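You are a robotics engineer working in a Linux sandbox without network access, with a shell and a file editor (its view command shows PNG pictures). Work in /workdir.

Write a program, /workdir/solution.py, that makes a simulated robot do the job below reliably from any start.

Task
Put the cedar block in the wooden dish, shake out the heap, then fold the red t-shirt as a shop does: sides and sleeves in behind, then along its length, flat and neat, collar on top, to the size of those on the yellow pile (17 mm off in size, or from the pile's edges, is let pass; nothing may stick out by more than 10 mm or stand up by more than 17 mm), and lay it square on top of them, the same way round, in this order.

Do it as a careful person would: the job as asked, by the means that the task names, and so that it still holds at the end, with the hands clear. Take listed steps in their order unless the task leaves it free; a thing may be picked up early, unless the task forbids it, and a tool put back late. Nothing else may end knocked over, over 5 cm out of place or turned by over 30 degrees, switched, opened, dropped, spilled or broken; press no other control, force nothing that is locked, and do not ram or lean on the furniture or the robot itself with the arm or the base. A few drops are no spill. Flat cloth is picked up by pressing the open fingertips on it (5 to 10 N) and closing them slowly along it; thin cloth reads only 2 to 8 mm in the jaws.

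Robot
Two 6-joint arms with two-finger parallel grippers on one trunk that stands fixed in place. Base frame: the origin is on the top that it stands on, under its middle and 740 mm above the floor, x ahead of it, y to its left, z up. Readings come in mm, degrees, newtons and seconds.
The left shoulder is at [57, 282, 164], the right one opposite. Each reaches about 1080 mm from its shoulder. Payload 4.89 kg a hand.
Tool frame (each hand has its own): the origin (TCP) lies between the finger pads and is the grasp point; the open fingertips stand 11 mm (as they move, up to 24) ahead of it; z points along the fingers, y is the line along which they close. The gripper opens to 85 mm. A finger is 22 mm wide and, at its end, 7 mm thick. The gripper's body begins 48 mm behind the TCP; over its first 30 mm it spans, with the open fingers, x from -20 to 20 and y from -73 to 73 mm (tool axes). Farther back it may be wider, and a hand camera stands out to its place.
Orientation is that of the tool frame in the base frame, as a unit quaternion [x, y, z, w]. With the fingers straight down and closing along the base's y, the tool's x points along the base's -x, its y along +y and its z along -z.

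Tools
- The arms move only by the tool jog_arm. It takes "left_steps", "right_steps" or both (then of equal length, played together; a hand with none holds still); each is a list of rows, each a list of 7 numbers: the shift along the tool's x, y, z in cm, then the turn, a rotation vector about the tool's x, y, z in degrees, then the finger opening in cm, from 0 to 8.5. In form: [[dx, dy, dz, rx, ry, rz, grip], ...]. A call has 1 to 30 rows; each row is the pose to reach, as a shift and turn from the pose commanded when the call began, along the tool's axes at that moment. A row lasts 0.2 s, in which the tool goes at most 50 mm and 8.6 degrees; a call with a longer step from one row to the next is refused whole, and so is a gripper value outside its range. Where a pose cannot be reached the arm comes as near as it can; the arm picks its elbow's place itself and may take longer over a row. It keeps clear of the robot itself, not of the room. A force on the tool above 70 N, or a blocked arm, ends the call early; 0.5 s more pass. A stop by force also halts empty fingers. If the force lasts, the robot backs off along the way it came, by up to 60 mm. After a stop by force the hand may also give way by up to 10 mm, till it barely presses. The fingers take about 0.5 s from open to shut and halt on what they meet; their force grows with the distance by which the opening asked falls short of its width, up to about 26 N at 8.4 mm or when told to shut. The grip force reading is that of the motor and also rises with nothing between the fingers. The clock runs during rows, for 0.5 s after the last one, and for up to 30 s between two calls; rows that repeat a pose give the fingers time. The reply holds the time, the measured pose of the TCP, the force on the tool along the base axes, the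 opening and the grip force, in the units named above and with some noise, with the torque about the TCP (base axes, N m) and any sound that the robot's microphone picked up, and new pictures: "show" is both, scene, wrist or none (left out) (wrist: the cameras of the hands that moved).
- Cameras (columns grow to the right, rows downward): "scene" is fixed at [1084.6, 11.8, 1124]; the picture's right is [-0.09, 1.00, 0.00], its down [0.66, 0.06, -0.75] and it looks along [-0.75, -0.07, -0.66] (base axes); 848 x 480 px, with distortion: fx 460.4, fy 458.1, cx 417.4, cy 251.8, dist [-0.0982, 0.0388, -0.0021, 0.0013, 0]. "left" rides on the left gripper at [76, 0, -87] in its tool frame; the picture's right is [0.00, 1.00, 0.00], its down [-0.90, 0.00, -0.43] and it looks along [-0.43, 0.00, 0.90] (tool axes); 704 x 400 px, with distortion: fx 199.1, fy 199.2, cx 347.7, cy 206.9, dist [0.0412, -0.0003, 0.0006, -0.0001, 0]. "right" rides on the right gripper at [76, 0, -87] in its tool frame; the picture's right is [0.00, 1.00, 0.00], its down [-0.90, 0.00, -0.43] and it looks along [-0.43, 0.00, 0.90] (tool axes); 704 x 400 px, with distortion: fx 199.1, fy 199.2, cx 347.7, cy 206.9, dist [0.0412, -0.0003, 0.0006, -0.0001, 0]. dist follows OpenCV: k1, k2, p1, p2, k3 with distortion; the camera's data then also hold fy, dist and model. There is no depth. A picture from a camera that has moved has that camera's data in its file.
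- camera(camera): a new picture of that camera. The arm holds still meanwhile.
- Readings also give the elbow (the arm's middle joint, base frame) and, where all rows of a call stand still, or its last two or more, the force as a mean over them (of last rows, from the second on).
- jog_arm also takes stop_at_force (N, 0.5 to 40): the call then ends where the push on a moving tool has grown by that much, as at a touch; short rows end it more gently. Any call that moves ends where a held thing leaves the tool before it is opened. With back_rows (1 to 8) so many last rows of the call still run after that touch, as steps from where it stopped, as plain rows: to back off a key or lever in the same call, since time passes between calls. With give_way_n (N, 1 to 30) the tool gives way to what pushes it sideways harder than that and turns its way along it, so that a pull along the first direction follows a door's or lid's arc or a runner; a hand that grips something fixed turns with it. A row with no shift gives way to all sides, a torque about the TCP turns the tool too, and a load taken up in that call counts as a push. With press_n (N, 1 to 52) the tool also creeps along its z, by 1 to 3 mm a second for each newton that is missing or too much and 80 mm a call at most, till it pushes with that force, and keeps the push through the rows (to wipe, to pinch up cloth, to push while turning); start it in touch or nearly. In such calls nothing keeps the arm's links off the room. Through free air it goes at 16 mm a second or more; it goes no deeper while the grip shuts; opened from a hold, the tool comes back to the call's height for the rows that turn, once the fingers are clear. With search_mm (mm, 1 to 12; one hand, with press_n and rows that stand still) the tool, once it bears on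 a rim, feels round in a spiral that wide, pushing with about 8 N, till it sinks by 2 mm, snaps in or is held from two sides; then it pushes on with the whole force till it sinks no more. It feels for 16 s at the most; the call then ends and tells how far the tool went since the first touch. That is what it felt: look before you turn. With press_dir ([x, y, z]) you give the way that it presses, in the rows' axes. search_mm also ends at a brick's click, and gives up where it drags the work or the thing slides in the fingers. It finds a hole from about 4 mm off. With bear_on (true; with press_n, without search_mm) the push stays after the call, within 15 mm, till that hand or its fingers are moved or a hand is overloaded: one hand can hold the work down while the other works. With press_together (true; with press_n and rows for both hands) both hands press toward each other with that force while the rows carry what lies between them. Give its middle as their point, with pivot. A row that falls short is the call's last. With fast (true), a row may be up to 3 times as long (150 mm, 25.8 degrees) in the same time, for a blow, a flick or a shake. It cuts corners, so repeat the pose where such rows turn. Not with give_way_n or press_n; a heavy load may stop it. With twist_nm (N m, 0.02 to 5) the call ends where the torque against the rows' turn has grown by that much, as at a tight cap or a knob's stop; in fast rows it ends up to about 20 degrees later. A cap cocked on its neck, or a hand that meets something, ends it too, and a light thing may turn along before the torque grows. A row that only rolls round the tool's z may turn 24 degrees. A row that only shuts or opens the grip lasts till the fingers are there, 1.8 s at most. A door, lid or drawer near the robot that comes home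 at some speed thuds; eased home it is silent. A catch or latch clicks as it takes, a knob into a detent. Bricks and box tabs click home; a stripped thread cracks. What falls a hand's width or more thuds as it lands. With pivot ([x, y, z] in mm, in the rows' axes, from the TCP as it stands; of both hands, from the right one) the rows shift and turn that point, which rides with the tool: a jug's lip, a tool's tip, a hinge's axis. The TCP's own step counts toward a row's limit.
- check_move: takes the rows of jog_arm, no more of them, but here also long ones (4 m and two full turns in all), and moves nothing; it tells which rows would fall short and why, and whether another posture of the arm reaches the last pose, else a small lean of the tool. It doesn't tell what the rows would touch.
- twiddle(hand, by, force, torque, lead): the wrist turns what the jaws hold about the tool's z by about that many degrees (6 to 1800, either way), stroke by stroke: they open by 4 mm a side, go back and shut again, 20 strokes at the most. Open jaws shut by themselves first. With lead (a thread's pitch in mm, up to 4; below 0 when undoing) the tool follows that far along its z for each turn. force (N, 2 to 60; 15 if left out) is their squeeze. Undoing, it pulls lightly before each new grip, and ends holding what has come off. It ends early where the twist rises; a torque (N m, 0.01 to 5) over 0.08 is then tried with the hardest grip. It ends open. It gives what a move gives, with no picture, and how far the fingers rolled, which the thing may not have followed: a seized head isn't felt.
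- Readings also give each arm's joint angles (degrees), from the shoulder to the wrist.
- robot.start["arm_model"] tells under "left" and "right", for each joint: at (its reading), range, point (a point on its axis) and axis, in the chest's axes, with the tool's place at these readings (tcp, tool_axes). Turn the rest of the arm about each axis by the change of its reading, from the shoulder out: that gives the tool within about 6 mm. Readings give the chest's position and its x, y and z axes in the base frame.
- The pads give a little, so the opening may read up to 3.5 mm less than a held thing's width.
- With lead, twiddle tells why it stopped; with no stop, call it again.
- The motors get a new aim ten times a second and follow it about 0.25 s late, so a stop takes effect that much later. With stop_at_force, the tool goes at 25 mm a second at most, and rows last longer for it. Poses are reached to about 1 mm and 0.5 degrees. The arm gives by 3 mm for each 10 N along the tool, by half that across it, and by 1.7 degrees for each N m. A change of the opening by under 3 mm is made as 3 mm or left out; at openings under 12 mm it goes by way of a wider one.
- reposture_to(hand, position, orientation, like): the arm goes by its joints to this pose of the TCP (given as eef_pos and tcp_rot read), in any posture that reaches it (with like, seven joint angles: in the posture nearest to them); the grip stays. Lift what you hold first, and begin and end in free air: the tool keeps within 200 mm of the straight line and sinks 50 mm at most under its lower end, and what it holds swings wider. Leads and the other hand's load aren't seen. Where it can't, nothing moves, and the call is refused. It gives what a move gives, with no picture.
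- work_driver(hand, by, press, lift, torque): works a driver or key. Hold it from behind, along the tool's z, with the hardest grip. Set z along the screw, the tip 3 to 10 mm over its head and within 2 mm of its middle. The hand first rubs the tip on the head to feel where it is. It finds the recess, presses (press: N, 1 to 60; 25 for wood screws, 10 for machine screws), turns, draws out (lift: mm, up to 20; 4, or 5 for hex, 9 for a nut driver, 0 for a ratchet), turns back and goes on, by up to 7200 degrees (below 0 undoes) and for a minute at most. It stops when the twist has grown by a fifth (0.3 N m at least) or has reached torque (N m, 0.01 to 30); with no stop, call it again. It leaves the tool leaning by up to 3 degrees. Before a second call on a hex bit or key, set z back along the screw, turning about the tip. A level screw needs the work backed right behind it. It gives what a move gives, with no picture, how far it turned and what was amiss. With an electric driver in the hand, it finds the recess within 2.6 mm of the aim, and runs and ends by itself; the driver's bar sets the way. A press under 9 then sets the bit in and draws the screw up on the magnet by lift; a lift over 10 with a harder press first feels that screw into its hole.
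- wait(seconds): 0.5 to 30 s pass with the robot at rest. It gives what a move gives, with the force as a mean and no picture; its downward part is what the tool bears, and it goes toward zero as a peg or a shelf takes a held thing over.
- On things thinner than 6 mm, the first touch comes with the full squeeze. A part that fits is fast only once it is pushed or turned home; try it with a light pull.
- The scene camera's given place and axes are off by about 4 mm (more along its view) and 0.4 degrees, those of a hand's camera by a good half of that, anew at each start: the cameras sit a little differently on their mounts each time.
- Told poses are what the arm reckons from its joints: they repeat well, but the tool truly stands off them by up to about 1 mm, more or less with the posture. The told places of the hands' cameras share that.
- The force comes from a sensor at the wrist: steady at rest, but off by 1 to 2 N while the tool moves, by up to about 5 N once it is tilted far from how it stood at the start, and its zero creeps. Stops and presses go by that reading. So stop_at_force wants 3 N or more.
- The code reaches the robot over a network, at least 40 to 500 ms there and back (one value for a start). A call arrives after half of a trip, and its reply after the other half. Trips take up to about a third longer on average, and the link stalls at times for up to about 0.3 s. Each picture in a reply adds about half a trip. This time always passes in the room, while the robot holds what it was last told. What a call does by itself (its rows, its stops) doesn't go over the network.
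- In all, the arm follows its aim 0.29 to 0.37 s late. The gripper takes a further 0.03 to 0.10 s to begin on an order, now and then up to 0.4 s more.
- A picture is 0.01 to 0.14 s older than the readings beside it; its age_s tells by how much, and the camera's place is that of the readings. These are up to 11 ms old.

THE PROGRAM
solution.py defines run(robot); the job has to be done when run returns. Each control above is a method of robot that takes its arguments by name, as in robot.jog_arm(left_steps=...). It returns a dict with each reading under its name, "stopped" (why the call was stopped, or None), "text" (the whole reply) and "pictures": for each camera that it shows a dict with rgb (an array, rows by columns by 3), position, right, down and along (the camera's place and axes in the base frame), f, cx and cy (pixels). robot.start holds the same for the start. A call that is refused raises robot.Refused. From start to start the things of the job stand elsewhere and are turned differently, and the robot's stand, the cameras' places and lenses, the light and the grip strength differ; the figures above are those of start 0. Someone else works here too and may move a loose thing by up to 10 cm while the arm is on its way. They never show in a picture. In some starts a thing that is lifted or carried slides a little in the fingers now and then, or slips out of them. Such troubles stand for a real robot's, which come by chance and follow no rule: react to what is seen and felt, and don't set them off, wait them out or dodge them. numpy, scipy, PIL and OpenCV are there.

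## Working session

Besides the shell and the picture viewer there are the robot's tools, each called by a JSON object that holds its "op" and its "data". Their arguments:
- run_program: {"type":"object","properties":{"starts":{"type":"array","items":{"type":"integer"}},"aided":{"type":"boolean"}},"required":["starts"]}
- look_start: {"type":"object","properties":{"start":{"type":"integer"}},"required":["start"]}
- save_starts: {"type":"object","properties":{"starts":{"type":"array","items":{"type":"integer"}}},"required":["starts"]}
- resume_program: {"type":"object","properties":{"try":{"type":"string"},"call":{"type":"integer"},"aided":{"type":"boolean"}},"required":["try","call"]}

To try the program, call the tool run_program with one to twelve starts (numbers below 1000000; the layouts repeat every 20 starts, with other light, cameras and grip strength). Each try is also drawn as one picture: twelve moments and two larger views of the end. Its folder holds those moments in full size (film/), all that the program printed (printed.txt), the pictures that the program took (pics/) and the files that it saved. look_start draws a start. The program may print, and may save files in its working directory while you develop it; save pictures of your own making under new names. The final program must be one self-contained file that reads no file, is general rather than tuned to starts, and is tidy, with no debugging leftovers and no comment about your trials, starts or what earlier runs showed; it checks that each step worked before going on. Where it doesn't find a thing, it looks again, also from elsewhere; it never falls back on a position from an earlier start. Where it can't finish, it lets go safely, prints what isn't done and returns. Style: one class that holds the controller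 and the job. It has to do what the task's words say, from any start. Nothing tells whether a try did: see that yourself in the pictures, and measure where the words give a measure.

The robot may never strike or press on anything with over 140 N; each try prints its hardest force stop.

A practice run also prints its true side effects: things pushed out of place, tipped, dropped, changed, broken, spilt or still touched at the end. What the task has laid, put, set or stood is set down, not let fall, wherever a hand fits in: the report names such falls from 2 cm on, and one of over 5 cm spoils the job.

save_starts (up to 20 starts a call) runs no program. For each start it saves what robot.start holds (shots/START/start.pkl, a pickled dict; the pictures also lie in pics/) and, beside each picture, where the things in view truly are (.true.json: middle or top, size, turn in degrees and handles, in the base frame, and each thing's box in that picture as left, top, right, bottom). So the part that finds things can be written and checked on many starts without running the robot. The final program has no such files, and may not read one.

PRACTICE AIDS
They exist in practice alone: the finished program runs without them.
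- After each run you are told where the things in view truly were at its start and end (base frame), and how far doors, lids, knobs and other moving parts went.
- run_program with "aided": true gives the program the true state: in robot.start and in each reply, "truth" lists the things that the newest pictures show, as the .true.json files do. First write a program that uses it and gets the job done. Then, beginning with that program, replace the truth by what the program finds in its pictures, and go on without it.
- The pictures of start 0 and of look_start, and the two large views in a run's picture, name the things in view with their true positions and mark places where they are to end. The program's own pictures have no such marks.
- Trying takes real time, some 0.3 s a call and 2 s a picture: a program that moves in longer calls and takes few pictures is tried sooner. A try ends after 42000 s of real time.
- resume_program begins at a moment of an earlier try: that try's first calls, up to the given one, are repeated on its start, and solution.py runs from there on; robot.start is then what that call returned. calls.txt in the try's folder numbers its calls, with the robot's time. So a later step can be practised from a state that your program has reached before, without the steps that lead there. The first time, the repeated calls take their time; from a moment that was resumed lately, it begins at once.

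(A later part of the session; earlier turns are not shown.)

{"op": "run_program", "data": {"starts": [181,182,183,184,185,187,189,192,193,195,197,199], "aided": true}}

```text
start 181: the program ran to its end; ended at 465 s after 185 calls; force stops 0; side effects: none; picture: runs/044_start181/film.png
truly, at the start (base frame, mm): cedar block middle [435.0, 156.0, 51.0], turned 109.0 degrees; wooden dish top [473.0, -518.0, 5.0], turned 71.0 degrees; red t-shirt middle [134.0, 201.0, 31.0], its own corners (two of the hem, then the upper outer ends) [[201.0, 194.0, 2.0], [142.0, 198.0, 2.0], [113.0, 303.0, 1.0], [178.0, 120.0, 1.0]], the middle of its top edge [35.0, 224.0, 2.0], 21% lying open; folded child t-shirt middle [417.0, 155.0, 31.0], turned 95.0 degrees; folded child t-shirt middle [419.0, 158.0, 10.0], turned 93.0 degrees; wooden dish middle [473.0, -518.0, 12.0], turned 71.0 degrees
truly, at the end (base frame, mm): cedar block middle [471.0, -520.0, 14.0], turned 161.0 degrees; wooden dish top [473.0, -518.0, 5.0], turned 71.0 degrees; red t-shirt middle [428.0, 157.0, 52.0], its own corners (two of the hem, then the upper outer ends) [[354.0, 110.0, 51.0], [352.0, 170.0, 49.0], [382.0, 102.0, 56.0], [399.0, 129.0, 47.0]], the middle of its top edge [313.0, 147.0, 43.0], 30% lying open; folded child t-shirt middle [418.0, 154.0, 31.0], turned 95.0 degrees; folded child t-shirt middle [420.0, 158.0, 10.0], turned 93.0 degrees; wooden dish middle [473.0, -518.0, 12.0], turned 71.0 degrees
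ok 464 4660

start 182: the program ran to its end; ended at 468 s after 184 calls; force stops 0; side effects: none; picture: runs/044_start182/film.png
truly, at the start (base frame, mm): cedar block middle [471.0, 230.0, 51.0], turned 107.0 degrees; wooden dish top [490.0, -513.0, 5.0], turned 82.0 degrees; red t-shirt middle [179.0, 98.0, 31.0], its own corners (two of the hem, then the upper outer ends) [[247.0, 100.0, 2.0], [188.0, 96.0, 2.0], [145.0, 196.0, 1.0], [234.0, 23.0, 1.0]], the middle of its top edge [79.0, 107.0, 2.0], 20% lying open; folded child t-shirt middle [453.0, 229.0, 31.0], turned 93.0 degrees; folded child t-shirt middle [455.0, 232.0, 10.0], turned 91.0 degrees
truly, at the end (base frame, mm): cedar block middle [495.0, -513.0, 14.0], turned 171.0 degrees; wooden dish top [490.0, -513.0, 5.0], turned 82.0 degrees; red t-shirt middle [456.0, 226.0, 52.0], its own corners (two of the hem, then the upper outer ends) [[375.0, 189.0, 50.0], [365.0, 240.0, 50.0], [424.0, 167.0, 56.0], [423.0, 271.0, 50.0]], the middle of its top edge [345.0, 224.0, 43.0], 28% lying open; folded child t-shirt middle [454.0, 230.0, 31.0], turned 93.0 degrees; folded child t-shirt middle [456.0, 233.0, 10.0], turned 91.0 degrees; wooden dish middle [490.0, -513.0, 12.0], turned 82.0 degrees
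ok 468 5589

start 183: the program ran to its end; ended at 448 s after 177 calls; force stops 0; side effects: none; picture: runs/044_start183/film.png
truly, at the start (base frame, mm): cedar block middle [481.0, 276.0, 51.0], turned 115.0 degrees; wooden dish top [519.0, -486.0, 5.0], turned 82.0 degrees; red t-shirt middle [129.0, 210.0, 31.0], its own corners (two of the hem, then the upper outer ends) [[195.0, 227.0, 2.0], [139.0, 210.0, 1.0], [75.0, 299.0, 1.0], [198.0, 149.0, 1.0]], the middle of its top edge [29.0, 198.0, 2.0], 20% lying open; folded child t-shirt middle [464.0, 273.0, 31.0], turned 100.0 degrees; folded child t-shirt middle [466.0, 276.0, 10.0], turned 99.0 degrees
truly, at the end (base frame, mm): cedar block middle [517.0, -486.0, 14.0], turned 172.0 degrees; wooden dish top [519.0, -486.0, 5.0], turned 82.0 degrees; red t-shirt middle [471.0, 271.0, 53.0], its own corners (two of the hem, then the upper outer ends) [[390.0, 252.0, 51.0], [381.0, 284.0, 51.0], [435.0, 221.0, 64.0], [495.0, 227.0, 51.0]], the middle of its top edge [362.0, 243.0, 43.0], 29% lying open; folded child t-shirt middle [464.0, 273.0, 31.0], turned 100.0 degrees; folded child t-shirt middle [466.0, 276.0, 10.0], turned 99.0 degrees; wooden dish middle [519.0, -486.0, 12.0], turned 82.0 degrees
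ok 448 5265

start 184: the program ran to its end; ended at 661 s after 237 calls; force stops 0; side effects: none; picture: runs/044_start184/film.png
truly, at the start (base frame, mm): cedar block middle [439.0, 212.0, 51.0], turned 103.0 degrees; wooden dish top [491.0, -527.0, 5.0], turned 108.0 degrees; red t-shirt middle [109.0, 134.0, 31.0], its own corners (two of the hem, then the upper outer ends) [[172.0, 157.0, 2.0], [118.0, 135.0, 1.0], [46.0, 217.0, 1.0], [183.0, 80.0, 1.0]], the middle of its top edge [10.0, 112.0, 2.0], 21% lying open; folded child t-shirt middle [421.0, 212.0, 31.0], turned 89.0 degrees; folded child t-shirt middle [424.0, 215.0, 10.0], turned 87.0 degrees; wooden dish middle [491.0, -527.0, 12.0], turned 108.0 degrees
truly, at the end (base frame, mm): cedar block middle [487.0, -529.0, 14.0], turned -162.0 degrees; wooden dish top [491.0, -527.0, 5.0], turned 108.0 degrees; red t-shirt middle [438.0, 207.0, 53.0], its own corners (two of the hem, then the upper outer ends) [[358.0, 181.0, 49.0], [378.0, 252.0, 47.0], [387.0, 169.0, 63.0], [405.0, 118.0, 44.0]], the middle of its top edge [323.0, 204.0, 43.0], 28% lying open; folded child t-shirt middle [423.0, 212.0, 31.0], turned 88.0 degrees; folded child t-shirt middle [424.0, 215.0, 10.0], turned 87.0 degrees; wooden dish middle [491.0, -527.0, 12.0], turned 108.0 degrees
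ok 660 7333

start 185: the program ran to its end; ended at 505 s after 211 calls; force stops 1, the hardest at 78 N; side effects: none; picture: runs/044_start185/film.png
truly, at the start (base frame, mm): cedar block middle [493.0, 233.0, 51.0], turned 107.0 degrees; wooden dish top [550.0, -510.0, 5.0], turned 118.0 degrees; red t-shirt middle [165.0, 203.0, 31.0], its own corners (two of the hem, then the upper outer ends) [[232.0, 208.0, 2.0], [174.0, 201.0, 2.0], [127.0, 299.0, 1.0], [222.0, 130.0, 1.0]], the middle of its top edge [64.0, 208.0, 2.0], 20% lying open; folded child t-shirt middle [475.0, 232.0, 31.0], turned 93.0 degrees; folded child t-shirt middle [478.0, 235.0, 10.0], turned 91.0 degrees
truly, at the end (base frame, mm): cedar block middle [554.0, -508.0, 14.0], turned -152.0 degrees; wooden dish top [550.0, -510.0, 5.0], turned 118.0 degrees; red t-shirt middle [493.0, 232.0, 53.0], its own corners (two of the hem, then the upper outer ends) [[419.0, 207.0, 51.0], [420.0, 257.0, 49.0], [450.0, 196.0, 64.0], [490.0, 181.0, 54.0]], the middle of its top edge [371.0, 228.0, 43.0], 30% lying open; folded child t-shirt middle [476.0, 232.0, 31.0], turned 93.0 degrees; folded child t-shirt middle [478.0, 235.0, 10.0], turned 91.0 degrees; wooden dish middle [550.0, -510.0, 12.0], turned 118.0 degrees
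ok 505 5448

start 187: the program ran to its end; ended at 470 s after 190 calls; force stops 0; side effects: none; picture: runs/044_start187/film.png
truly, at the start (base frame, mm): cedar block middle [492.0, 178.0, 51.0], turned 104.0 degrees; wooden dish top [492.0, -519.0, 5.0], turned 109.0 degrees; red t-shirt middle [185.0, 87.0, 31.0], its own corners (two of the hem, then the upper outer ends) [[252.0, 96.0, 2.0], [195.0, 86.0, 1.0], [141.0, 181.0, 1.0], [247.0, 18.0, 1.0]], the middle of its top edge [84.0, 86.0, 2.0], 20% lying open; folded child t-shirt middle [474.0, 178.0, 31.0], turned 89.0 degrees; folded child t-shirt middle [476.0, 181.0, 10.0], turned 88.0 degrees; wooden dish middle [492.0, -519.0, 12.0], turned 109.0 degrees
truly, at the end (base frame, mm): cedar block middle [493.0, -520.0, 14.0], turned -161.0 degrees; wooden dish top [492.0, -519.0, 5.0], turned 109.0 degrees; red t-shirt middle [481.0, 175.0, 53.0], its own corners (two of the hem, then the upper outer ends) [[396.0, 184.0, 52.0], [393.0, 208.0, 52.0], [446.0, 127.0, 67.0], [486.0, 125.0, 51.0]], the middle of its top edge [372.0, 179.0, 44.0], 27% lying open; folded child t-shirt middle [475.0, 178.0, 31.0], turned 89.0 degrees; folded child t-shirt middle [477.0, 181.0, 10.0], turned 88.0 degrees; wooden dish middle [492.0, -519.0, 12.0], turned 109.0 degrees
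ok 470 5348

start 189: the program ran to its end; ended at 429 s after 164 calls; force stops 0; side effects: none; picture: runs/044_start189/film.png
truly, at the start (base frame, mm): cedar block middle [458.0, 291.0, 51.0], turned 125.0 degrees; wooden dish top [445.0, -482.0, 5.0], turned 108.0 degrees; red t-shirt middle [153.0, 196.0, 31.0], its own corners (two of the hem, then the upper outer ends) [[217.0, 176.0, 2.0], [161.0, 191.0, 1.0], [153.0, 298.0, 1.0], [180.0, 107.0, 1.0]], the middle of its top edge [60.0, 237.0, 2.0], 21% lying open; folded child t-shirt middle [441.0, 285.0, 31.0], turned 111.0 degrees; folded child t-shirt middle [443.0, 289.0, 10.0], turned 110.0 degrees
truly, at the end (base frame, mm): cedar block middle [447.0, -485.0, 14.0], turned -162.0 degrees; wooden dish top [445.0, -482.0, 5.0], turned 108.0 degrees; red t-shirt middle [454.0, 289.0, 52.0], its own corners (two of the hem, then the upper outer ends) [[410.0, 217.0, 48.0], [392.0, 282.0, 49.0], [429.0, 235.0, 61.0], [471.0, 198.0, 50.0]], the middle of its top edge [333.0, 257.0, 43.0], 31% lying open; folded child t-shirt middle [443.0, 285.0, 31.0], turned 111.0 degrees; folded child t-shirt middle [443.0, 289.0, 10.0], turned 110.0 degrees; wooden dish middle [445.0, -482.0, 12.0], turned 108.0 degrees
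ok 428 4636

start 192: the program ran to its end; ended at 373 s after 152 calls; force stops 0; side effects: none; picture: runs/044_start192/film.png
truly, at the start (base frame, mm): cedar block middle [464.0, 239.0, 51.0], turned 110.0 degrees; wooden dish top [424.0, -504.0, 5.0], turned 82.0 degrees; red t-shirt middle [155.0, 211.0, 32.0], its own corners (two of the hem, then the upper outer ends) [[219.0, 190.0, 2.0], [163.0, 206.0, 2.0], [155.0, 314.0, 1.0], [181.0, 122.0, 1.0]], the middle of its top edge [63.0, 253.0, 2.0], 21% lying open; folded child t-shirt middle [446.0, 238.0, 31.0], turned 96.0 degrees; folded child t-shirt middle [448.0, 241.0, 10.0], turned 95.0 degrees; wooden dish middle [424.0, -504.0, 12.0], turned 82.0 degrees
truly, at the end (base frame, mm): cedar block middle [425.0, -505.0, 14.0], turned 172.0 degrees; wooden dish top [424.0, -504.0, 5.0], turned 82.0 degrees; red t-shirt middle [461.0, 231.0, 52.0], its own corners (two of the hem, then the upper outer ends) [[390.0, 184.0, 50.0], [374.0, 226.0, 51.0], [450.0, 215.0, 57.0], [448.0, 157.0, 54.0]], the middle of its top edge [343.0, 226.0, 43.0], 30% lying open; folded child t-shirt middle [447.0, 237.0, 31.0], turned 96.0 degrees; folded child t-shirt middle [449.0, 241.0, 10.0], turned 95.0 degrees; wooden dish middle [424.0, -504.0, 12.0], turned 82.0 degrees
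ok 372 4177

start 193: the program ran to its end; ended at 552 s after 212 calls; force stops 0; side effects: none; picture: runs/044_start193/film.png
truly, at the start (base frame, mm): cedar block middle [462.0, 146.0, 51.0], turned 87.0 degrees; wooden dish top [455.0, -487.0, 5.0], turned 126.0 degrees; red t-shirt middle [178.0, 212.0, 31.0], its own corners (two of the hem, then the upper outer ends) [[243.0, 229.0, 2.0], [187.0, 212.0, 2.0], [123.0, 300.0, 1.0], [247.0, 151.0, 1.0]], the middle of its top edge [78.0, 199.0, 2.0], 20% lying open; folded child t-shirt middle [445.0, 151.0, 31.0], turned 73.0 degrees; folded child t-shirt middle [449.0, 153.0, 10.0], turned 71.0 degrees; wooden dish middle [455.0, -487.0, 12.0], turned 126.0 degrees
truly, at the end (base frame, mm): cedar block middle [458.0, -486.0, 14.0], turned 36.0 degrees; wooden dish top [455.0, -487.0, 5.0], turned 126.0 degrees; red t-shirt middle [450.0, 146.0, 52.0], its own corners (two of the hem, then the upper outer ends) [[366.0, 153.0, 51.0], [371.0, 195.0, 49.0], [406.0, 114.0, 62.0], [398.0, 80.0, 52.0]], the middle of its top edge [339.0, 181.0, 43.0], 29% lying open; folded child t-shirt middle [446.0, 150.0, 31.0], turned 73.0 degrees; folded child t-shirt middle [449.0, 153.0, 10.0], turned 71.0 degrees; wooden dish middle [455.0, -487.0, 12.0], turned 126.0 degrees
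ok 552 6417

start 195: the program ran to its end; ended at 509 s after 153 calls; force stops 0; side effects: none; picture: runs/044_start195/film.png
truly, at the start (base frame, mm): cedar block middle [348.0, 203.0, 51.0], turned 112.0 degrees; wooden dish top [403.0, -534.0, 5.0], turned 90.0 degrees; red t-shirt middle [7.0, 197.0, 31.0], its own corners (two of the hem, then the upper outer ends) [[71.0, 220.0, 2.0], [17.0, 198.0, 1.0], [-54.0, 281.0, 1.0], [82.0, 142.0, 1.0]], the middle of its top edge [-92.0, 175.0, 2.0], 21% lying open; folded child t-shirt middle [331.0, 200.0, 31.0], turned 98.0 degrees; folded child t-shirt middle [333.0, 204.0, 10.0], turned 96.0 degrees
truly, at the end (base frame, mm): cedar block middle [410.0, -534.0, 14.0], turned -180.0 degrees; wooden dish top [403.0, -534.0, 5.0], turned 90.0 degrees; red t-shirt middle [258.0, -160.0, 7.0], its own corners (two of the hem, then the upper outer ends) [[469.0, -293.0, 2.0], [261.0, -416.0, 5.0], [136.0, -144.0, 31.0], [313.0, -5.0, 1.0]], the middle of its top edge [176.0, -7.0, 2.0], 81% lying open; wooden dish middle [403.0, -534.0, 12.0], turned 90.0 degrees; folded child t-shirt middle [331.0, 200.0, 31.0], turned 98.0 degrees; folded child t-shirt middle [333.0, 204.0, 10.0], turned 96.0 degrees
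FAIL Stop('time') 509 6336

start 197: the program ran to its end; ended at 443 s after 175 calls; force stops 0; side effects: none; picture: runs/044_start197/film.png
truly, at the start (base frame, mm): cedar block middle [427.0, 295.0, 51.0], turned 88.0 degrees; wooden dish top [440.0, -479.0, 5.0], turned 103.0 degrees; red t-shirt middle [162.0, 105.0, 31.0], its own corners (two of the hem, then the upper outer ends) [[229.0, 97.0, 2.0], [170.0, 102.0, 2.0], [142.0, 207.0, 1.0], [204.0, 23.0, 1.0]], the middle of its top edge [63.0, 129.0, 2.0], 21% lying open; folded child t-shirt middle [410.0, 300.0, 31.0], turned 73.0 degrees; folded child t-shirt middle [414.0, 302.0, 10.0], turned 72.0 degrees
truly, at the end (base frame, mm): cedar block middle [440.0, -482.0, 14.0], turned 14.0 degrees; wooden dish top [440.0, -479.0, 5.0], turned 103.0 degrees; red t-shirt middle [426.0, 292.0, 52.0], its own corners (two of the hem, then the upper outer ends) [[330.0, 293.0, 53.0], [341.0, 339.0, 49.0], [370.0, 267.0, 55.0], [480.0, 270.0, 49.0]], the middle of its top edge [312.0, 318.0, 43.0], 29% lying open; folded child t-shirt middle [411.0, 300.0, 31.0], turned 73.0 degrees; folded child t-shirt middle [414.0, 302.0, 10.0], turned 72.0 degrees; wooden dish middle [440.0, -479.0, 12.0], turned 103.0 degrees
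ok 442 4937

start 199: the program ran to its end; ended at 365 s after 161 calls; force stops 0; side effects: none; picture: runs/044_start199/film.png
truly, at the start (base frame, mm): cedar block middle [414.0, 117.0, 51.0], turned 111.0 degrees; wooden dish top [433.0, -483.0, 5.0], turned 68.0 degrees; red t-shirt middle [50.0, 160.0, 31.0], its own corners (two of the hem, then the upper outer ends) [[117.0, 165.0, 2.0], [59.0, 158.0, 2.0], [12.0, 256.0, 1.0], [107.0, 88.0, 1.0]], the middle of its top edge [-51.0, 165.0, 2.0], 21% lying open; wooden dish middle [433.0, -483.0, 12.0], turned 68.0 degrees; folded child t-shirt middle [396.0, 114.0, 31.0], turned 97.0 degrees; folded child t-shirt middle [399.0, 118.0, 10.0], turned 95.0 degrees
truly, at the end (base frame, mm): cedar block middle [434.0, -489.0, 14.0], turned 159.0 degrees; wooden dish top [433.0, -490.0, 5.0], turned 69.0 degrees; red t-shirt middle [399.0, 107.0, 52.0], its own corners (two of the hem, then the upper outer ends) [[322.0, 42.0, 51.0], [306.0, 117.0, 51.0], [372.0, 58.0, 64.0], [412.0, 46.0, 53.0]], the middle of its top edge [285.0, 90.0, 43.0], 30% lying open; folded child t-shirt middle [397.0, 114.0, 31.0], turned 97.0 degrees; folded child t-shirt middle [399.0, 118.0, 10.0], turned 95.0 degrees; wooden dish middle [433.0, -490.0, 12.0], turned 69.0 degrees
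ok 365 4277
```

```bash
cd /workdir; ls runs | tail -15; cat dev/exp/flat.py; wc -l src/*.py
```

```text
043_start176
043_start177
043_start178
044_start181
044_start182
044_start183
044_start184
044_start185
044_start187
044_start189
044_start192
044_start193
044_start195
044_start197
044_start199
class Stop(Exception): pass
def _time(J):
    if J.reply['time_s']>470: raise Stop('time')
hook('see_shirt',before=_time)
def stereo(J,name,hand,w,floor,h,half):
    mid=w.middle if floor else from_box(w,(80,0))
    pics=[J.look(hand,mid+s,h) for s in((-70,-55),(-70,55),(-10,0))]
    places=from_box(w,np.stack(np.meshgrid(np.arange(-half,half,1.5),np.arange(-105,105,1.5)),-1)); H=floor+np.arange(0,44,2); ag=[]
    for z in H:
        im=np.array([project(p,places,z)[0].mean(-1) for p in pics]); g=ndimage.gaussian_filter(im,(0,.7,.7))-ndimage.gaussian_filter(im,(0,3,3)); g/=np.sqrt(ndimage.gaussian_filter(g**2,(0,3,3)))+1e-3; ag.append(ndimage.gaussian_filter(g.mean(0)**2,5))
    Z=ndimage.median_filter(H[np.argmax(ag,0)],5)
    col=cv2.applyColorMap(np.clip((Z-floor-6*(floor>0))/30*255,0,255).astype(np.uint8),cv2.COLORMAP_JET)
    tex=np.clip(np.exp(project(pics[2],places,floor+14)[0])-6,0,255)[...,::-1].astype(np.uint8)
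    z=DEV.truth['red t-shirt']['top_z']; t=cv2.resize(np.vstack([tex,col]),None,fx=1.4,fy=1.4); cv2.putText(t,'%s z%d'%(name,z),(2,12),0,.45,(0,0,0),1); cv2.imwrite('s%03d_%s.png'%(DEV.calls,name),t)
    note('STEREO',name,z,_r(np.percentile(Z[within(w,places)>22],[10,50,90,97])))
def taps(J,hand,w,uv,z,turn,opening,up=38):
    yaw=wrap(2*(w.angle+turn)+(60 if hand=='left' else -60))/2-(30 if hand=='left' else -30)
    spots=[pose(p,z,yaw,opening) for p in from_box(w,uv)]
    J.travel({**ASIDE,hand:changed(spots[0],up)})
    J.move({hand:[changed(s,r) for s in spots for r in(up,8,0,0,up)][:-1]}); f=J.reply[hand+'_ft_force']; J.move({hand:[changed(spots[-1],up)]}); note('tapforce',_r(np.array(f)))
def _strip(J,w):
    if getattr(DEV,'sdone',0): return
    DEV.sdone=1; stereo(J,'strip','right',w,0,210,228)
    if int(J.pile.middle[1]//13)%2:
        with suppress(RuntimeError):
            taps(J,'right',w,[(u,span(w,1,u)[0]+13) for u in range(-170,171,68)]+[(u,span(w,1,u)[1]-13) for u in range(170,-171,-68)],2,90,27)
            stereo(J,'strip_pat','right',w,0,210,228)
        vars(w).update(vars(J.see_work()))
hook('collar_down',before=_strip)
def experiment(J):
    J.survey(); J.clear_pile(); J.see_pile()
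    pat=J.pat; J.pat=lambda w:None
    for k in range(3):
        try: J.fold_and_stack(); break
        except RuntimeError as e: J.recover(e)
    w=J.work; S=lambda n:stereo(J,n,'left',w,42,190,126)
    S('raw'); pat(w); S('pat')
    taps(J,'left',w,[(u,span(w,1,u)[0]+15) for u in(-60,-9,42,76)]+[(u,span(w,1,u)[1]-15) for u in(76,42,-9,-60)],47,90,27,42); S('edges')
    taps(J,'left',w,[(span(w,0,v)[1]-17,v) for v in(-60,-26,26,60)],47,0,27,42); S('end')
    taps(J,'left',w,[(u,v) for u in(-45,-22,0,22) for v in(-38,-55)],48,0,27,42); S('bump'); J.see_work()
    a=pose(from_box(w,(-12,-25)),58,wrap(w.angle)-90,50); d=heading(w.angle-90)
    J.travel({'left':changed(a,35)}); J.move({'left':[changed(a,8),a,changed(a,0,4*d),changed(a,0,8*d),changed(a,0,8*d),changed(a,35,8*d)]}); S('nudge'); J.see_work()
  254 src/a_head.py
  299 src/b_see.py
  802 src/c_job.py
    4 src/z_run.py
 1359 total
```

```bash
cd /workdir; cat src/c_job.py | sed -n 1,420p
```

```text
# ---------------------------------------------------------------------------- the job

PARKED = {"left": pose((520, 420), 280, 0, 85), "right": pose((470, -300), 280, 0, 85)}
ASIDE = {"left": pose((520, 570), 280, 0, 85), "right": pose((480, -520), 280, 0, 85)}
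# Where the left hand may wait while the right one reaches across, close by the left shoulder.
WAITING = (ASIDE["left"], pose((640, 340), 330, 0, 85), pose((520, 200), 520, 0, 85))
PILE_SIZE, PILE_TOP = vec(229, 189), 42
DISH_SIZE, DISH_FLOOR = vec(160, 110), 6
BLOCK_SIZE, BLOCK_HEIGHT = vec(65, 35), 18
FOLDED_LENGTH = 245
# No new attempt is begun after so many seconds.
PATIENCE = 2200
# Ways to let go, as rows of (shift, opening): on the spot, stroking a pinched rim flat, and off a fold.
LET_GO = ((0, 20), (0, 20), (8, 20))
STROKE = ((4, 20), (8, 20), (17, 20), (25, 20), (34, 20), (42, 20))
OFF_FOLD = ((4, 14), (9, 24), (14, 34), (14, 34), (18, 34))
# The last stops of the hands on their way onto the pile: (along, to the left, height, turn).
ONTO_PILE = np.array([(-74, 5, 136, -3), (-36, 2, 112, -2), (-7, 1, 74, -1.5), (1, 1, 62, -1.5), (0, 1, 54, -1.5)])


def other(hand):
    return HANDS[hand == "left"]


def either_way(*pairs):
    """Pairs of places for the left and the right hand, or the other way about."""
    return [np.array(pairs, float), np.array(pairs, float)[:, ::-1]]


class ShirtFolder:
    def __init__(self, robot):
        self.robot = robot
        self.reply = robot.start
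        self.at = {hand: self.measured(hand) for hand in HANDS}
        self.edge = 650.0
        self.pile = self.dish = self.work = None
        self.holding = ()
        self.ends = []
        self.tried = []
        self.setbacks = 0
        self.luck = np.random.default_rng(0)

    # ------------------------------------------------------------------------ moving

    def measured(self, hand):
        axes = Rotation.from_quat(self.reply[hand + "_tcp_rot"]).as_matrix()
        lean = -unit(axes[:2, 2]) * np.degrees(np.arccos(np.clip(-axes[2, 2], -1, 1)))
        joints = self.reply[hand + "_joint angles"]
        rough = (joints[0] - joints[6]) * (1 if hand == "right" else -1)
        yaw = rough + wrap(bearing(-(tilting(lean).T @ axes)[:2, 0]) - rough)
        opening = min(self.opening(hand), 85) * (self.opening(hand) > 12)
        return np.r_[self.reply[hand + "_eef_pos"] + fingertips(axes, opening), yaw, lean, opening]

    def opening(self, hand):
        return self.reply[hand + "_opening"]

    def plan(self, goals, step=45, exact=""):
        """Rows through each hand's list of poses, and the least clearance on the way.

        The wrists lean as they need to, except where exact says: at the "end" or in "all" rows.
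        """
        count = max(len(poses) for poses in goals.values())
        corners = {hand: np.array(([self.at[hand]] + list(goals.get(hand, [self.at[hand]] * count)))) for hand in HANDS}
        counts = np.maximum(*(rows_needed(corners[hand], step, 7.5) for hand in HANDS))
        paths = {hand: spread(corners[hand], counts) for hand in HANDS}
        for hand in goals:
            paths[hand][1:, 6] = np.repeat(corners[hand][1:, 6], counts)
        fixed = np.zeros(counts.sum() + 1, bool)
        fixed[[0, -1]] = True, exact == "end"
        for hand in goals:
            if exact != "all" and pair_room(paths, self.edge)[~fixed].min(initial=99) < 12:
                others = arm_shape(other(hand), paths[other(hand)])[0]
                paths[hand] = best_leans(hand, paths[hand], fixed, others, self.edge)
        counts = np.maximum(*(rows_needed(paths[hand], max(step + 1, 47), 8) for hand in HANDS))
        paths = {hand: spread(paths[hand], counts) for hand in HANDS}
        rooms = pair_room(paths, self.edge)
        room = rooms.min() - min(rooms[0], 0)
        if room < -2 and step > 20 and exact != "all":
            return self.plan(goals, 16, exact)
        return {hand: paths[hand][1:] for hand in goals}, room

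    def play(self, paths, room, **options):
        """Send planned rows to the arms. Tells whether they ended at a touch that was asked for."""
        if room < -6:
            raise RuntimeError("the arms have no room for a move")
        count = max(len(path) for path in paths.values())
        most = 29 if max(np.ptp(path[:, 3]) for path in paths.values()) < 140 else 18
        for rows in np.array_split(np.arange(count), -(-count // most)):
            steps = {}
            for hand, path in paths.items():
                begin = self.at[hand] if hand in self.holding else self.measured(hand)
                tcp, axes = tool_frames(np.vstack([begin, path[rows]]))
                turns = Rotation.from_matrix(axes[0].T @ axes[1:]).as_rotvec(degrees=True)
                steps[hand + "_steps"] = np.column_stack([(tcp[1:] - tcp[0]) @ axes[0] / 10, turns, path[rows, 6] / 10])
            pace = 3 if options.get("fast") else 1
            if any(length(step[0, :3]) > 4.9 * pace or length(step[0, 3:6]) > 8.4 * pace for step in steps.values()):
                steps = {name: np.vstack([step[0] * ([0.5] * 6 + [1]), step]) for name, step in steps.items()}
            try:
                self.reply = self.robot.jog_arm(**{name: step.tolist() for name, step in steps.items()}, **options)
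            except self.robot.Refused as refusal:
                raise RuntimeError(str(refusal)) from refusal
            short = False
            for hand, path in paths.items():
                self.at[hand] = path[rows[-1]]
                behind = length(tool_frames(path[rows[-1:]])[0][0] - self.reply[hand + "_eef_pos"]) > 15
                if self.reply["stopped"] or behind:
                    self.at[hand] = self.measured(hand)
                    self.at[hand][6] *= hand not in self.holding
                    short = True
            if self.reply["stopped"] and "stop_at_force" in options:
                return True
            if short:
                raise RuntimeError(self.reply["stopped"] or "an arm fell short of its pose")
        return False

    def move(self, goals, step=45, exact="", **options):
        return self.play(*self.plan(goals, step, exact), **options)

    def travel(self, goals, exact=""):
        """Rise, cross over and come down to a pose for each hand, the hands taking turns if they must."""
        up = {hand: changed(self.at[hand], max(125 - self.at[hand][2], 0)) for hand in goals}
        over = {hand: changed(goal, max(125 - goal[2], 0)) for hand, goal in goals.items()}
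        parked = {hand: changed(PARKED[hand], opening=goal[6]) for hand, goal in goals.items()}
        detours = [[]] + [[{**up, hand: over[hand]}] for hand in goals if len(goals) > 1] + [[parked]]
        detours += [[{**up, hand: parked[hand]}, {**over, hand: parked[hand]}] for hand in goals if len(goals) > 1]
        plans = []
        for detour in detours:
            stops = [self.at, up] + detour + [over, goals]
            stops = [b for a, b in zip(stops, stops[1:]) if any(abs(a[hand] - b[hand]).max() > 0.1 for hand in goals)]
            if not stops:
                return
            plans.append(self.plan({hand: [stop[hand] for stop in stops] for hand in goals}, exact=exact))
            if plans[-1][1] > 0:
                break
        self.play(*max(plans, key=lambda plan: plan[1]))

    def make_room(self):
        """Step the hands out of a tight place."""
        shifts = [vec(*(35 * heading(angle)), rise) for angle in range(0, 360, 45) for rise in (0, 20)] + [vec(0, 0, 0)]
        options = {hand: [changed(self.at[hand], shift[2], shift[:2]) for shift in shifts] for hand in HANDS}
        ends = {"left": np.repeat(options["left"], len(shifts), 0), "right": np.tile(options["right"], (len(shifts), 1))}
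        room = pair_room(ends, self.edge)
        if room[-1] < 12:
            self.play({hand: ends[hand][[room.argmax()]] for hand in HANDS}, 0)

    # ------------------------------------------------------------------------ looking

    def picture(self, hand):
        return self.robot.camera(camera=hand)["pictures"][hand]

    def look(self, hand, place, height):
        """A picture from so high above a place, with the other hand out of the way."""
        view = pose(place + vec(60, 0), height, 0, 85, (8, 0))
        clear = ASIDE if (place[1] > 0) == (hand == "right") and abs(place[1]) > 40 else PARKED
        with suppress(RuntimeError):
            self.travel({hand: view, other(hand): clear[other(hand)]})
        return self.picture(hand)

    def search(self, name, find, hand, places, height):
        """Look for a thing from above one place or several, then from around there."""
        for shift in ((0, 0, 0), (-70, 70, 40), (-70, -90, 40), (50, 0, 70)):
            for place in np.atleast_2d(places):
                found = find(self.look(hand, place + shift[:2], height + shift[2]))
                if found is not None:
                    return found
        raise RuntimeError(f"the {name} is not to be seen")

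    def on_table(self, picture, height):
        colour, seen = plan_view(picture, height)
        return colour, seen, GRID[..., 0] < self.edge + 25

    def find_pile(self, picture):
        colour, seen, table = self.on_table(picture, PILE_TOP - 8)
        pile = best_box(yellowness(colour) * table, (0.19, 0.12), seen, PILE_SIZE, 35)
        if pile is not None:
            ahead, aside = np.moveaxis(in_box(pile, GRID), -1, 0)
            near, far = (colour[..., 2][(abs(ahead - end) < 22) & (abs(aside) < 45)].std() for end in (72, -72))
            pile.angle += 180 * (far > near)
        return pile

    def find_dish(self, picture):
        colour, seen, table = self.on_table(picture, 20)
        return best_box(colour @ vec(2, -1, -0.5) * table, (0.31, 0.24, 0.42), seen, DISH_SIZE, 22)

    def find_block(self, picture):
        """The block, and the height of what it stands on: the pile, the dish or the top."""
        for floor in (PILE_TOP, DISH_FLOOR, 0):
            colour, seen, table = self.on_table(picture, floor + BLOCK_HEIGHT - 3)
            block = best_box(colour[..., 0] * table, (0.33, 0.26, 0.42), seen, BLOCK_SIZE, 21)
            if block is not None:
                on_pile, in_dish = (within(box, block.middle) > 0 for box in (self.pile, self.dish))
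                block.floor = PILE_TOP * on_pile + DISH_FLOOR * in_dish
                if abs(block.floor - floor) < 10:
                    return block
        return None

    def find_cloth(self, picture, height=3):
        colour, seen, table = self.on_table(picture, height)
        found = patches(ndimage.binary_closing(is_red(colour) & seen & table, iterations=2), 9000)
        if not found:
            return None
        cloth = read_shirt(colour, found[0])
        cloth.middle, cloth.whole = GRID[cloth.mask].mean(0), in_view(cloth.mask, seen)
        return cloth

    def see_pile(self):
        self.pile = self.search("pile", self.find_pile, "left", self.pile.middle, 330)

    def see_work(self):
        """Look at the cloth that is being folded, from above where it was left."""
        for _ in range(2):
            on_pile = within(self.pile, self.work.middle) > 0
            hand, height, level = ("left", 330, PILE_TOP + 10) if on_pile else ("right", 380, 7)
            place = np.clip(self.work.middle, (230, -330), (520, 340))
            cloth = self.search("shirt", lambda picture: self.find_cloth(picture, level), hand, place, height)
            expected, self.work = self.work.middle, read_folds(cloth, self.work.angle)
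            if cloth.whole and length(self.work.middle - expected) < 90:
                break
        return self.work

    def see_shirt(self):
        """Look at the loose cloth; its depth map leaves out the places where it cannot be pinched."""
        cloth = self.search("shirt", self.find_cloth, "right", vec(self.edge - 270, -120), 470)
        if not cloth.whole:
            place = np.clip(cloth.middle + (30, 0), (170, -300), (520, 30))
            cloth = self.search("shirt", self.find_cloth, "right", place, 480)
        floors, rims = self.footing(GRID)
        cloth.depth = cloth.depth - rims - 16 * (floors > 0)
        return cloth

    def survey(self):
        self.travel({"left": pose((500, 250), 420, 0, 85, (8, 0)), "right": pose((430, -300), 470, 0, 85, (6, 0))})
        first, from_left = self.picture("right"), self.picture("left")
        self.travel({"right": pose((540, -160), 470, 0, 85, (6, 0))})
        self.edge = front_edge(first, self.picture("right"))
        self.dish = self.find_dish(first) or self.search("dish", self.find_dish, "right", vec(self.edge - 170, -460), 350)
        self.pile = self.find_pile(from_left) or self.search("pile", self.find_pile, "left", vec(self.edge - 170, 230), 380)

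    # ------------------------------------------------------------------------ the block

    def one_hand_stance(self, hand, places, height, yaws, opening, idle=ASIDE):
        """For each place, the hand's best pose there while the other one is idle, and its cost."""
        pitches = vec(0, 12, -12, 24, -24, 34, -34)
        options = stance_options(places, height, np.tile(yaws, (len(places), 1)), pitches, opening)
        balls, room = arm_room(hand, options.reshape(-1, 7) + HALF_WAY_DOWN, self.edge)
        room = np.minimum(room, ball_gap(balls, arm_shape(other(hand), idle[other(hand)][None])[0]) - ARM_GAP)
        cost = cramp(room).reshape(len(places), -1) + length(options[..., 4:6]) ** 2 / 40 + abs(options[..., 3]) / 90
        return options[np.arange(len(places)), cost.argmin(1)], cost.min(1)

    def grip_on(self, box, height, opening):
        """The right hand's pose that closes across a box, and where the left hand waits meanwhile."""
        yaws, choices = wrap(2 * box.angle) / 2 + vec(0, 180, -180), []
        for count, left in enumerate(WAITING):
            grips, cost = self.one_hand_stance("right", box.middle[None], height, yaws, opening, {"left": left})
            choices.append((cost[0] + 20 * count, grips[0], left))
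        return min(choices, key=lambda choice: choice[0])[1:]

    def take_block(self, near):
        places = [near, *np.linspace(self.dish.middle, self.pile.middle, 4)]
        block = self.search("block", self.find_block, "right", places, 260)
        for _ in range(4):
            grip, left = self.grip_on(block, block.floor + 5, 60)
            self.travel({"left": left, "right": changed(grip, 60)})
            before, block = block, self.find_block(self.picture("right")) or block
            if length(block.middle - before.middle) < 15:
                break
        grip, left = self.grip_on(block, block.floor + 5, 60)
        self.travel({"left": left, "right": changed(grip, 30)}, "end")
        self.move({"right": [grip]}, 12, "all", stop_at_force=8)
        self.move({"right": [changed(self.at["right"], opening=0)]}, exact="all")
        self.holding = ("right",)
        self.check_grip("block", 12)

    def put_block(self):
        """Look at the dish from beside it, come in low and set the block down by touch."""
        for _ in range(4):
            down, left = self.grip_on(self.dish, DISH_FLOOR, 0)
            beside = 60 * heading(down[3]) + 130 * heading(down[3] + 90)
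            self.travel({"left": left, "right": changed(down, 170, beside)})
            self.check_grip("block", 12)
            before, self.dish = self.dish, self.find_dish(self.picture("right")) or self.dish
            if length(self.dish.middle - before.middle) > 20:
                continue
            down = self.grip_on(self.dish, DISH_FLOOR, 0)[0]
            self.move({"right": [changed(down, 45, 0.7 * beside), changed(down, 45), changed(down, 30)]}, 30, "end")
            self.move({"right": [changed(down, -2)]}, 4, "all", stop_at_force=4)
            if self.at["right"][2] < DISH_FLOOR + 20:
                return self.release([(0, self.opening("right") + 14)] * 3)
        raise RuntimeError("the block does not go into the dish")

    def see_block_in_dish(self):
        self.dish = self.search("dish", self.find_dish, "right", self.dish.middle, 240)
        block = self.find_block(self.picture("right"))
        return block is not None and block.floor == DISH_FLOOR

    def clear_pile(self):
        place = self.pile.middle
        for _ in range(6):
            try:
                self.take_block(place)
                self.put_block()
                place = self.dish.middle
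            except RuntimeError as trouble:
                place = self.at["right"][:2]
                self.recover(trouble, cloth=False)
            if self.see_block_in_dish():
                return
            with suppress(RuntimeError):
                self.see_pile()
        raise RuntimeError("the block does not stay in the dish")

    # ------------------------------------------------------------------------ holding cloth

    def check_grip(self, name="cloth", least=1.0):
        for hand in self.holding:
            if self.opening(hand) < least:
                raise RuntimeError(f"the {name} is not in the {hand} hand")

    def release(self, rows, way=(0, 0)):
        """Open the fingers row by row while shifting along a way, and rise in the last row."""
        rises = [0] * (len(rows) - 1) + [50]
        self.move({hand: [changed(self.at[hand], rise, shift * vec(*way), opening) for rise, (shift, opening) in zip(rises, rows)]
                   for hand in self.holding}, 30)
        self.holding = ()

    def footing(self, places):
        """The height that fingers come down on at places, and a cost where they would meet a rim."""
        pile, dish = within(self.pile, places), within(self.dish, places)
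        rim = (pile > -40) & (pile < 15) | (dish > -45) | (places[..., 0] > self.edge - 8)
        return PILE_TOP * (pile > 0), 1000 * rim

    def doubt(self, hand, places):
        """A cost for places where that hand has already pinched in vain since the cloth was last laid."""
        return 200 * sum(length(places - stance[hand][:2]) < 25 for stance in self.tried if hand in stance)

    def stance_for(self, pair, twists=(0, 30, -30), floor=None, **manner):
        """Both hands' poses for a pinch at two places, and how awkward they are."""
        pair = np.array(pair, float)
        floors, rims = self.footing(pair) if floor is None else (floor, vec(0))
        stances, cost = best_stances(pair[None], 0.5, self.edge, twists, (0, 12, -12, 24, -24), **manner)
        stances[0, :, 2] += floors
        return dict(zip(HANDS, stances[0])), cost[0] + rims.sum() + sum(map(self.doubt, HANDS, pair))

    def pinch(self, stance, inward=(0, 0)):
        """Press the open fingertips on the cloth and close them along it, onto the inward one if given."""
        self.tried.append(stance)
        self.travel({**ASIDE, **{hand: changed(goal, HOVER) for hand, goal in stance.items()}}, "end")
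        closing = {}
        for hand, goal in stance.items():
            openings = [*np.linspace(goal[6], 13, round((goal[6] - 13) / 9) + 1), 0, 0]
            closing[hand] = [changed(goal, rise) for rise in (13, 8, 5, 3, 1, 0)]
            closing[hand] += [changed(goal, 0, vec(*inward) * (goal[6] - max(opening, 4)) / 2, opening) for opening in openings]
        self.move(closing, exact="all")
        self.holding = tuple(stance)
        self.check_grip()

    def hold(self):
        """The held edge: its middle (x, y, z), the bearing of the line between the hands, and its width."""
        pair = np.array([self.at[hand][:3] for hand in self.holding])
        if len(pair) == 1:
            return np.r_[pair[0], 90, 0]
        return np.r_[pair.mean(0), line_of(pair), length(pair[0, :2] - pair[1, :2])]

    def carried(self, stops):
        """The hands' poses that take the held edge through stops, given as hold() gives them."""
        now = self.hold()
        stops = np.vstack([now, stops])
        if len(self.holding) == 1:
            stops[:, 3:] = now[3:]
        stops = spread(stops, np.maximum(np.ceil(abs(np.diff(stops[:, 3])) / 18), 1).astype(int))[1:]
        return {hand: [pose(stop[:2] + (0.5 if hand == "left" else -0.5) * stop[4] * heading(stop[3]), stop[2],
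                            self.at[hand][3] + stop[3] - now[3]) for stop in stops] for hand in self.holding}

    def carry(self, stops, step=45, **options):
        self.move(self.carried(stops), step, **options)
        self.check_grip()

    def hang(self, height, width=None):
        """Lift the cloth clear over the middle of the top, pull it taut between two hands and shake it."""
        start = self.hold()
        aside = {("left",): -10, ("right",): -130}.get(self.holding, -100)
        hanging = vec(min(self.edge - 130, 450), aside, height, 90, width or start[4])
        self.carry([start + (0, 0, 70, 0, 0), (start + hanging) / 2 + (0, 0, 90, 0, 0), hanging])
        if len(self.holding) == 2 and not width:
            self.carry([np.r_[hanging[:4], 520]], 16, stop_at_force=3)
            hanging = self.hold() - (0, 0, 0, 0, 12)
        jerks = [(0, 0, 50), (0, 0, -35), (0, 0, -35), (40, 0, 50), (-30, 0, -35), (-30, 0, -35), (30, 0, 40)]
        self.carry([hanging] + [hanging + (*jerk, 0, 0) for jerk in jerks] + [hanging] * 4, 140, fast=True)

    def plan_lay(self, outline, later, width):
        """Where to end a lay (best first), so that the cloth lies free and can be reached later.

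        All is given as (out from the held edge, along it toward the left hand). A later task is a
        list of choices; a choice is a pair of places to pinch, and any pairs to carry them to.
        """
        taken = self.pile.mask | self.dish.mask | (GRID[..., 0] < 10)
        for foot, radius in (((-7, 0), 60), ((60, 420), 85), ((60, -420), 85)):
            taken = taken | (length(GRID - foot) < radius)
        free = depth_in(~taken)
        deep = outline[:, 0].max()
        points = np.vstack([along(np.vstack([outline, outline[0]]), 35), along(np.array([(0, 0), (deep, 0)]), 70)])
        ends = np.array([(0, width / 2), (0, -width / 2)])
        tasks = [([[ends + (share * (deep + 130), 0)]], share * deep + 7, np.inf) for share in (0, 1, 0.5, 0.2)]
        tasks[1:1] = [(choices, 0, most) for choices, most in later]

        def laid(lays, local):
            line = heading(lays[:, None, 2])
            return lays[:, None, :2] - leftward(line) * local[:, :1] + line * local[:, 1:]

        def awkward(lays, pairs, height):
            cost = 0
            for index, pair in enumerate(pairs):
                places, pinching = laid(lays, np.array(pair, float)), height < 20 and not index
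                pitches = (0, 24, -24) if pinching else (0, 22, -22, 44, -44)
                cost = cost + best_stances(places, height, self.edge, (0,), pitches)[1]
                lacking = np.maximum(45 - sample(free, places), places[..., 0] - self.edge + 25)
                cost = cost + (height < 20) * (np.maximum(lacking, 0) ** 2).sum(1) / 4
            return cost
```

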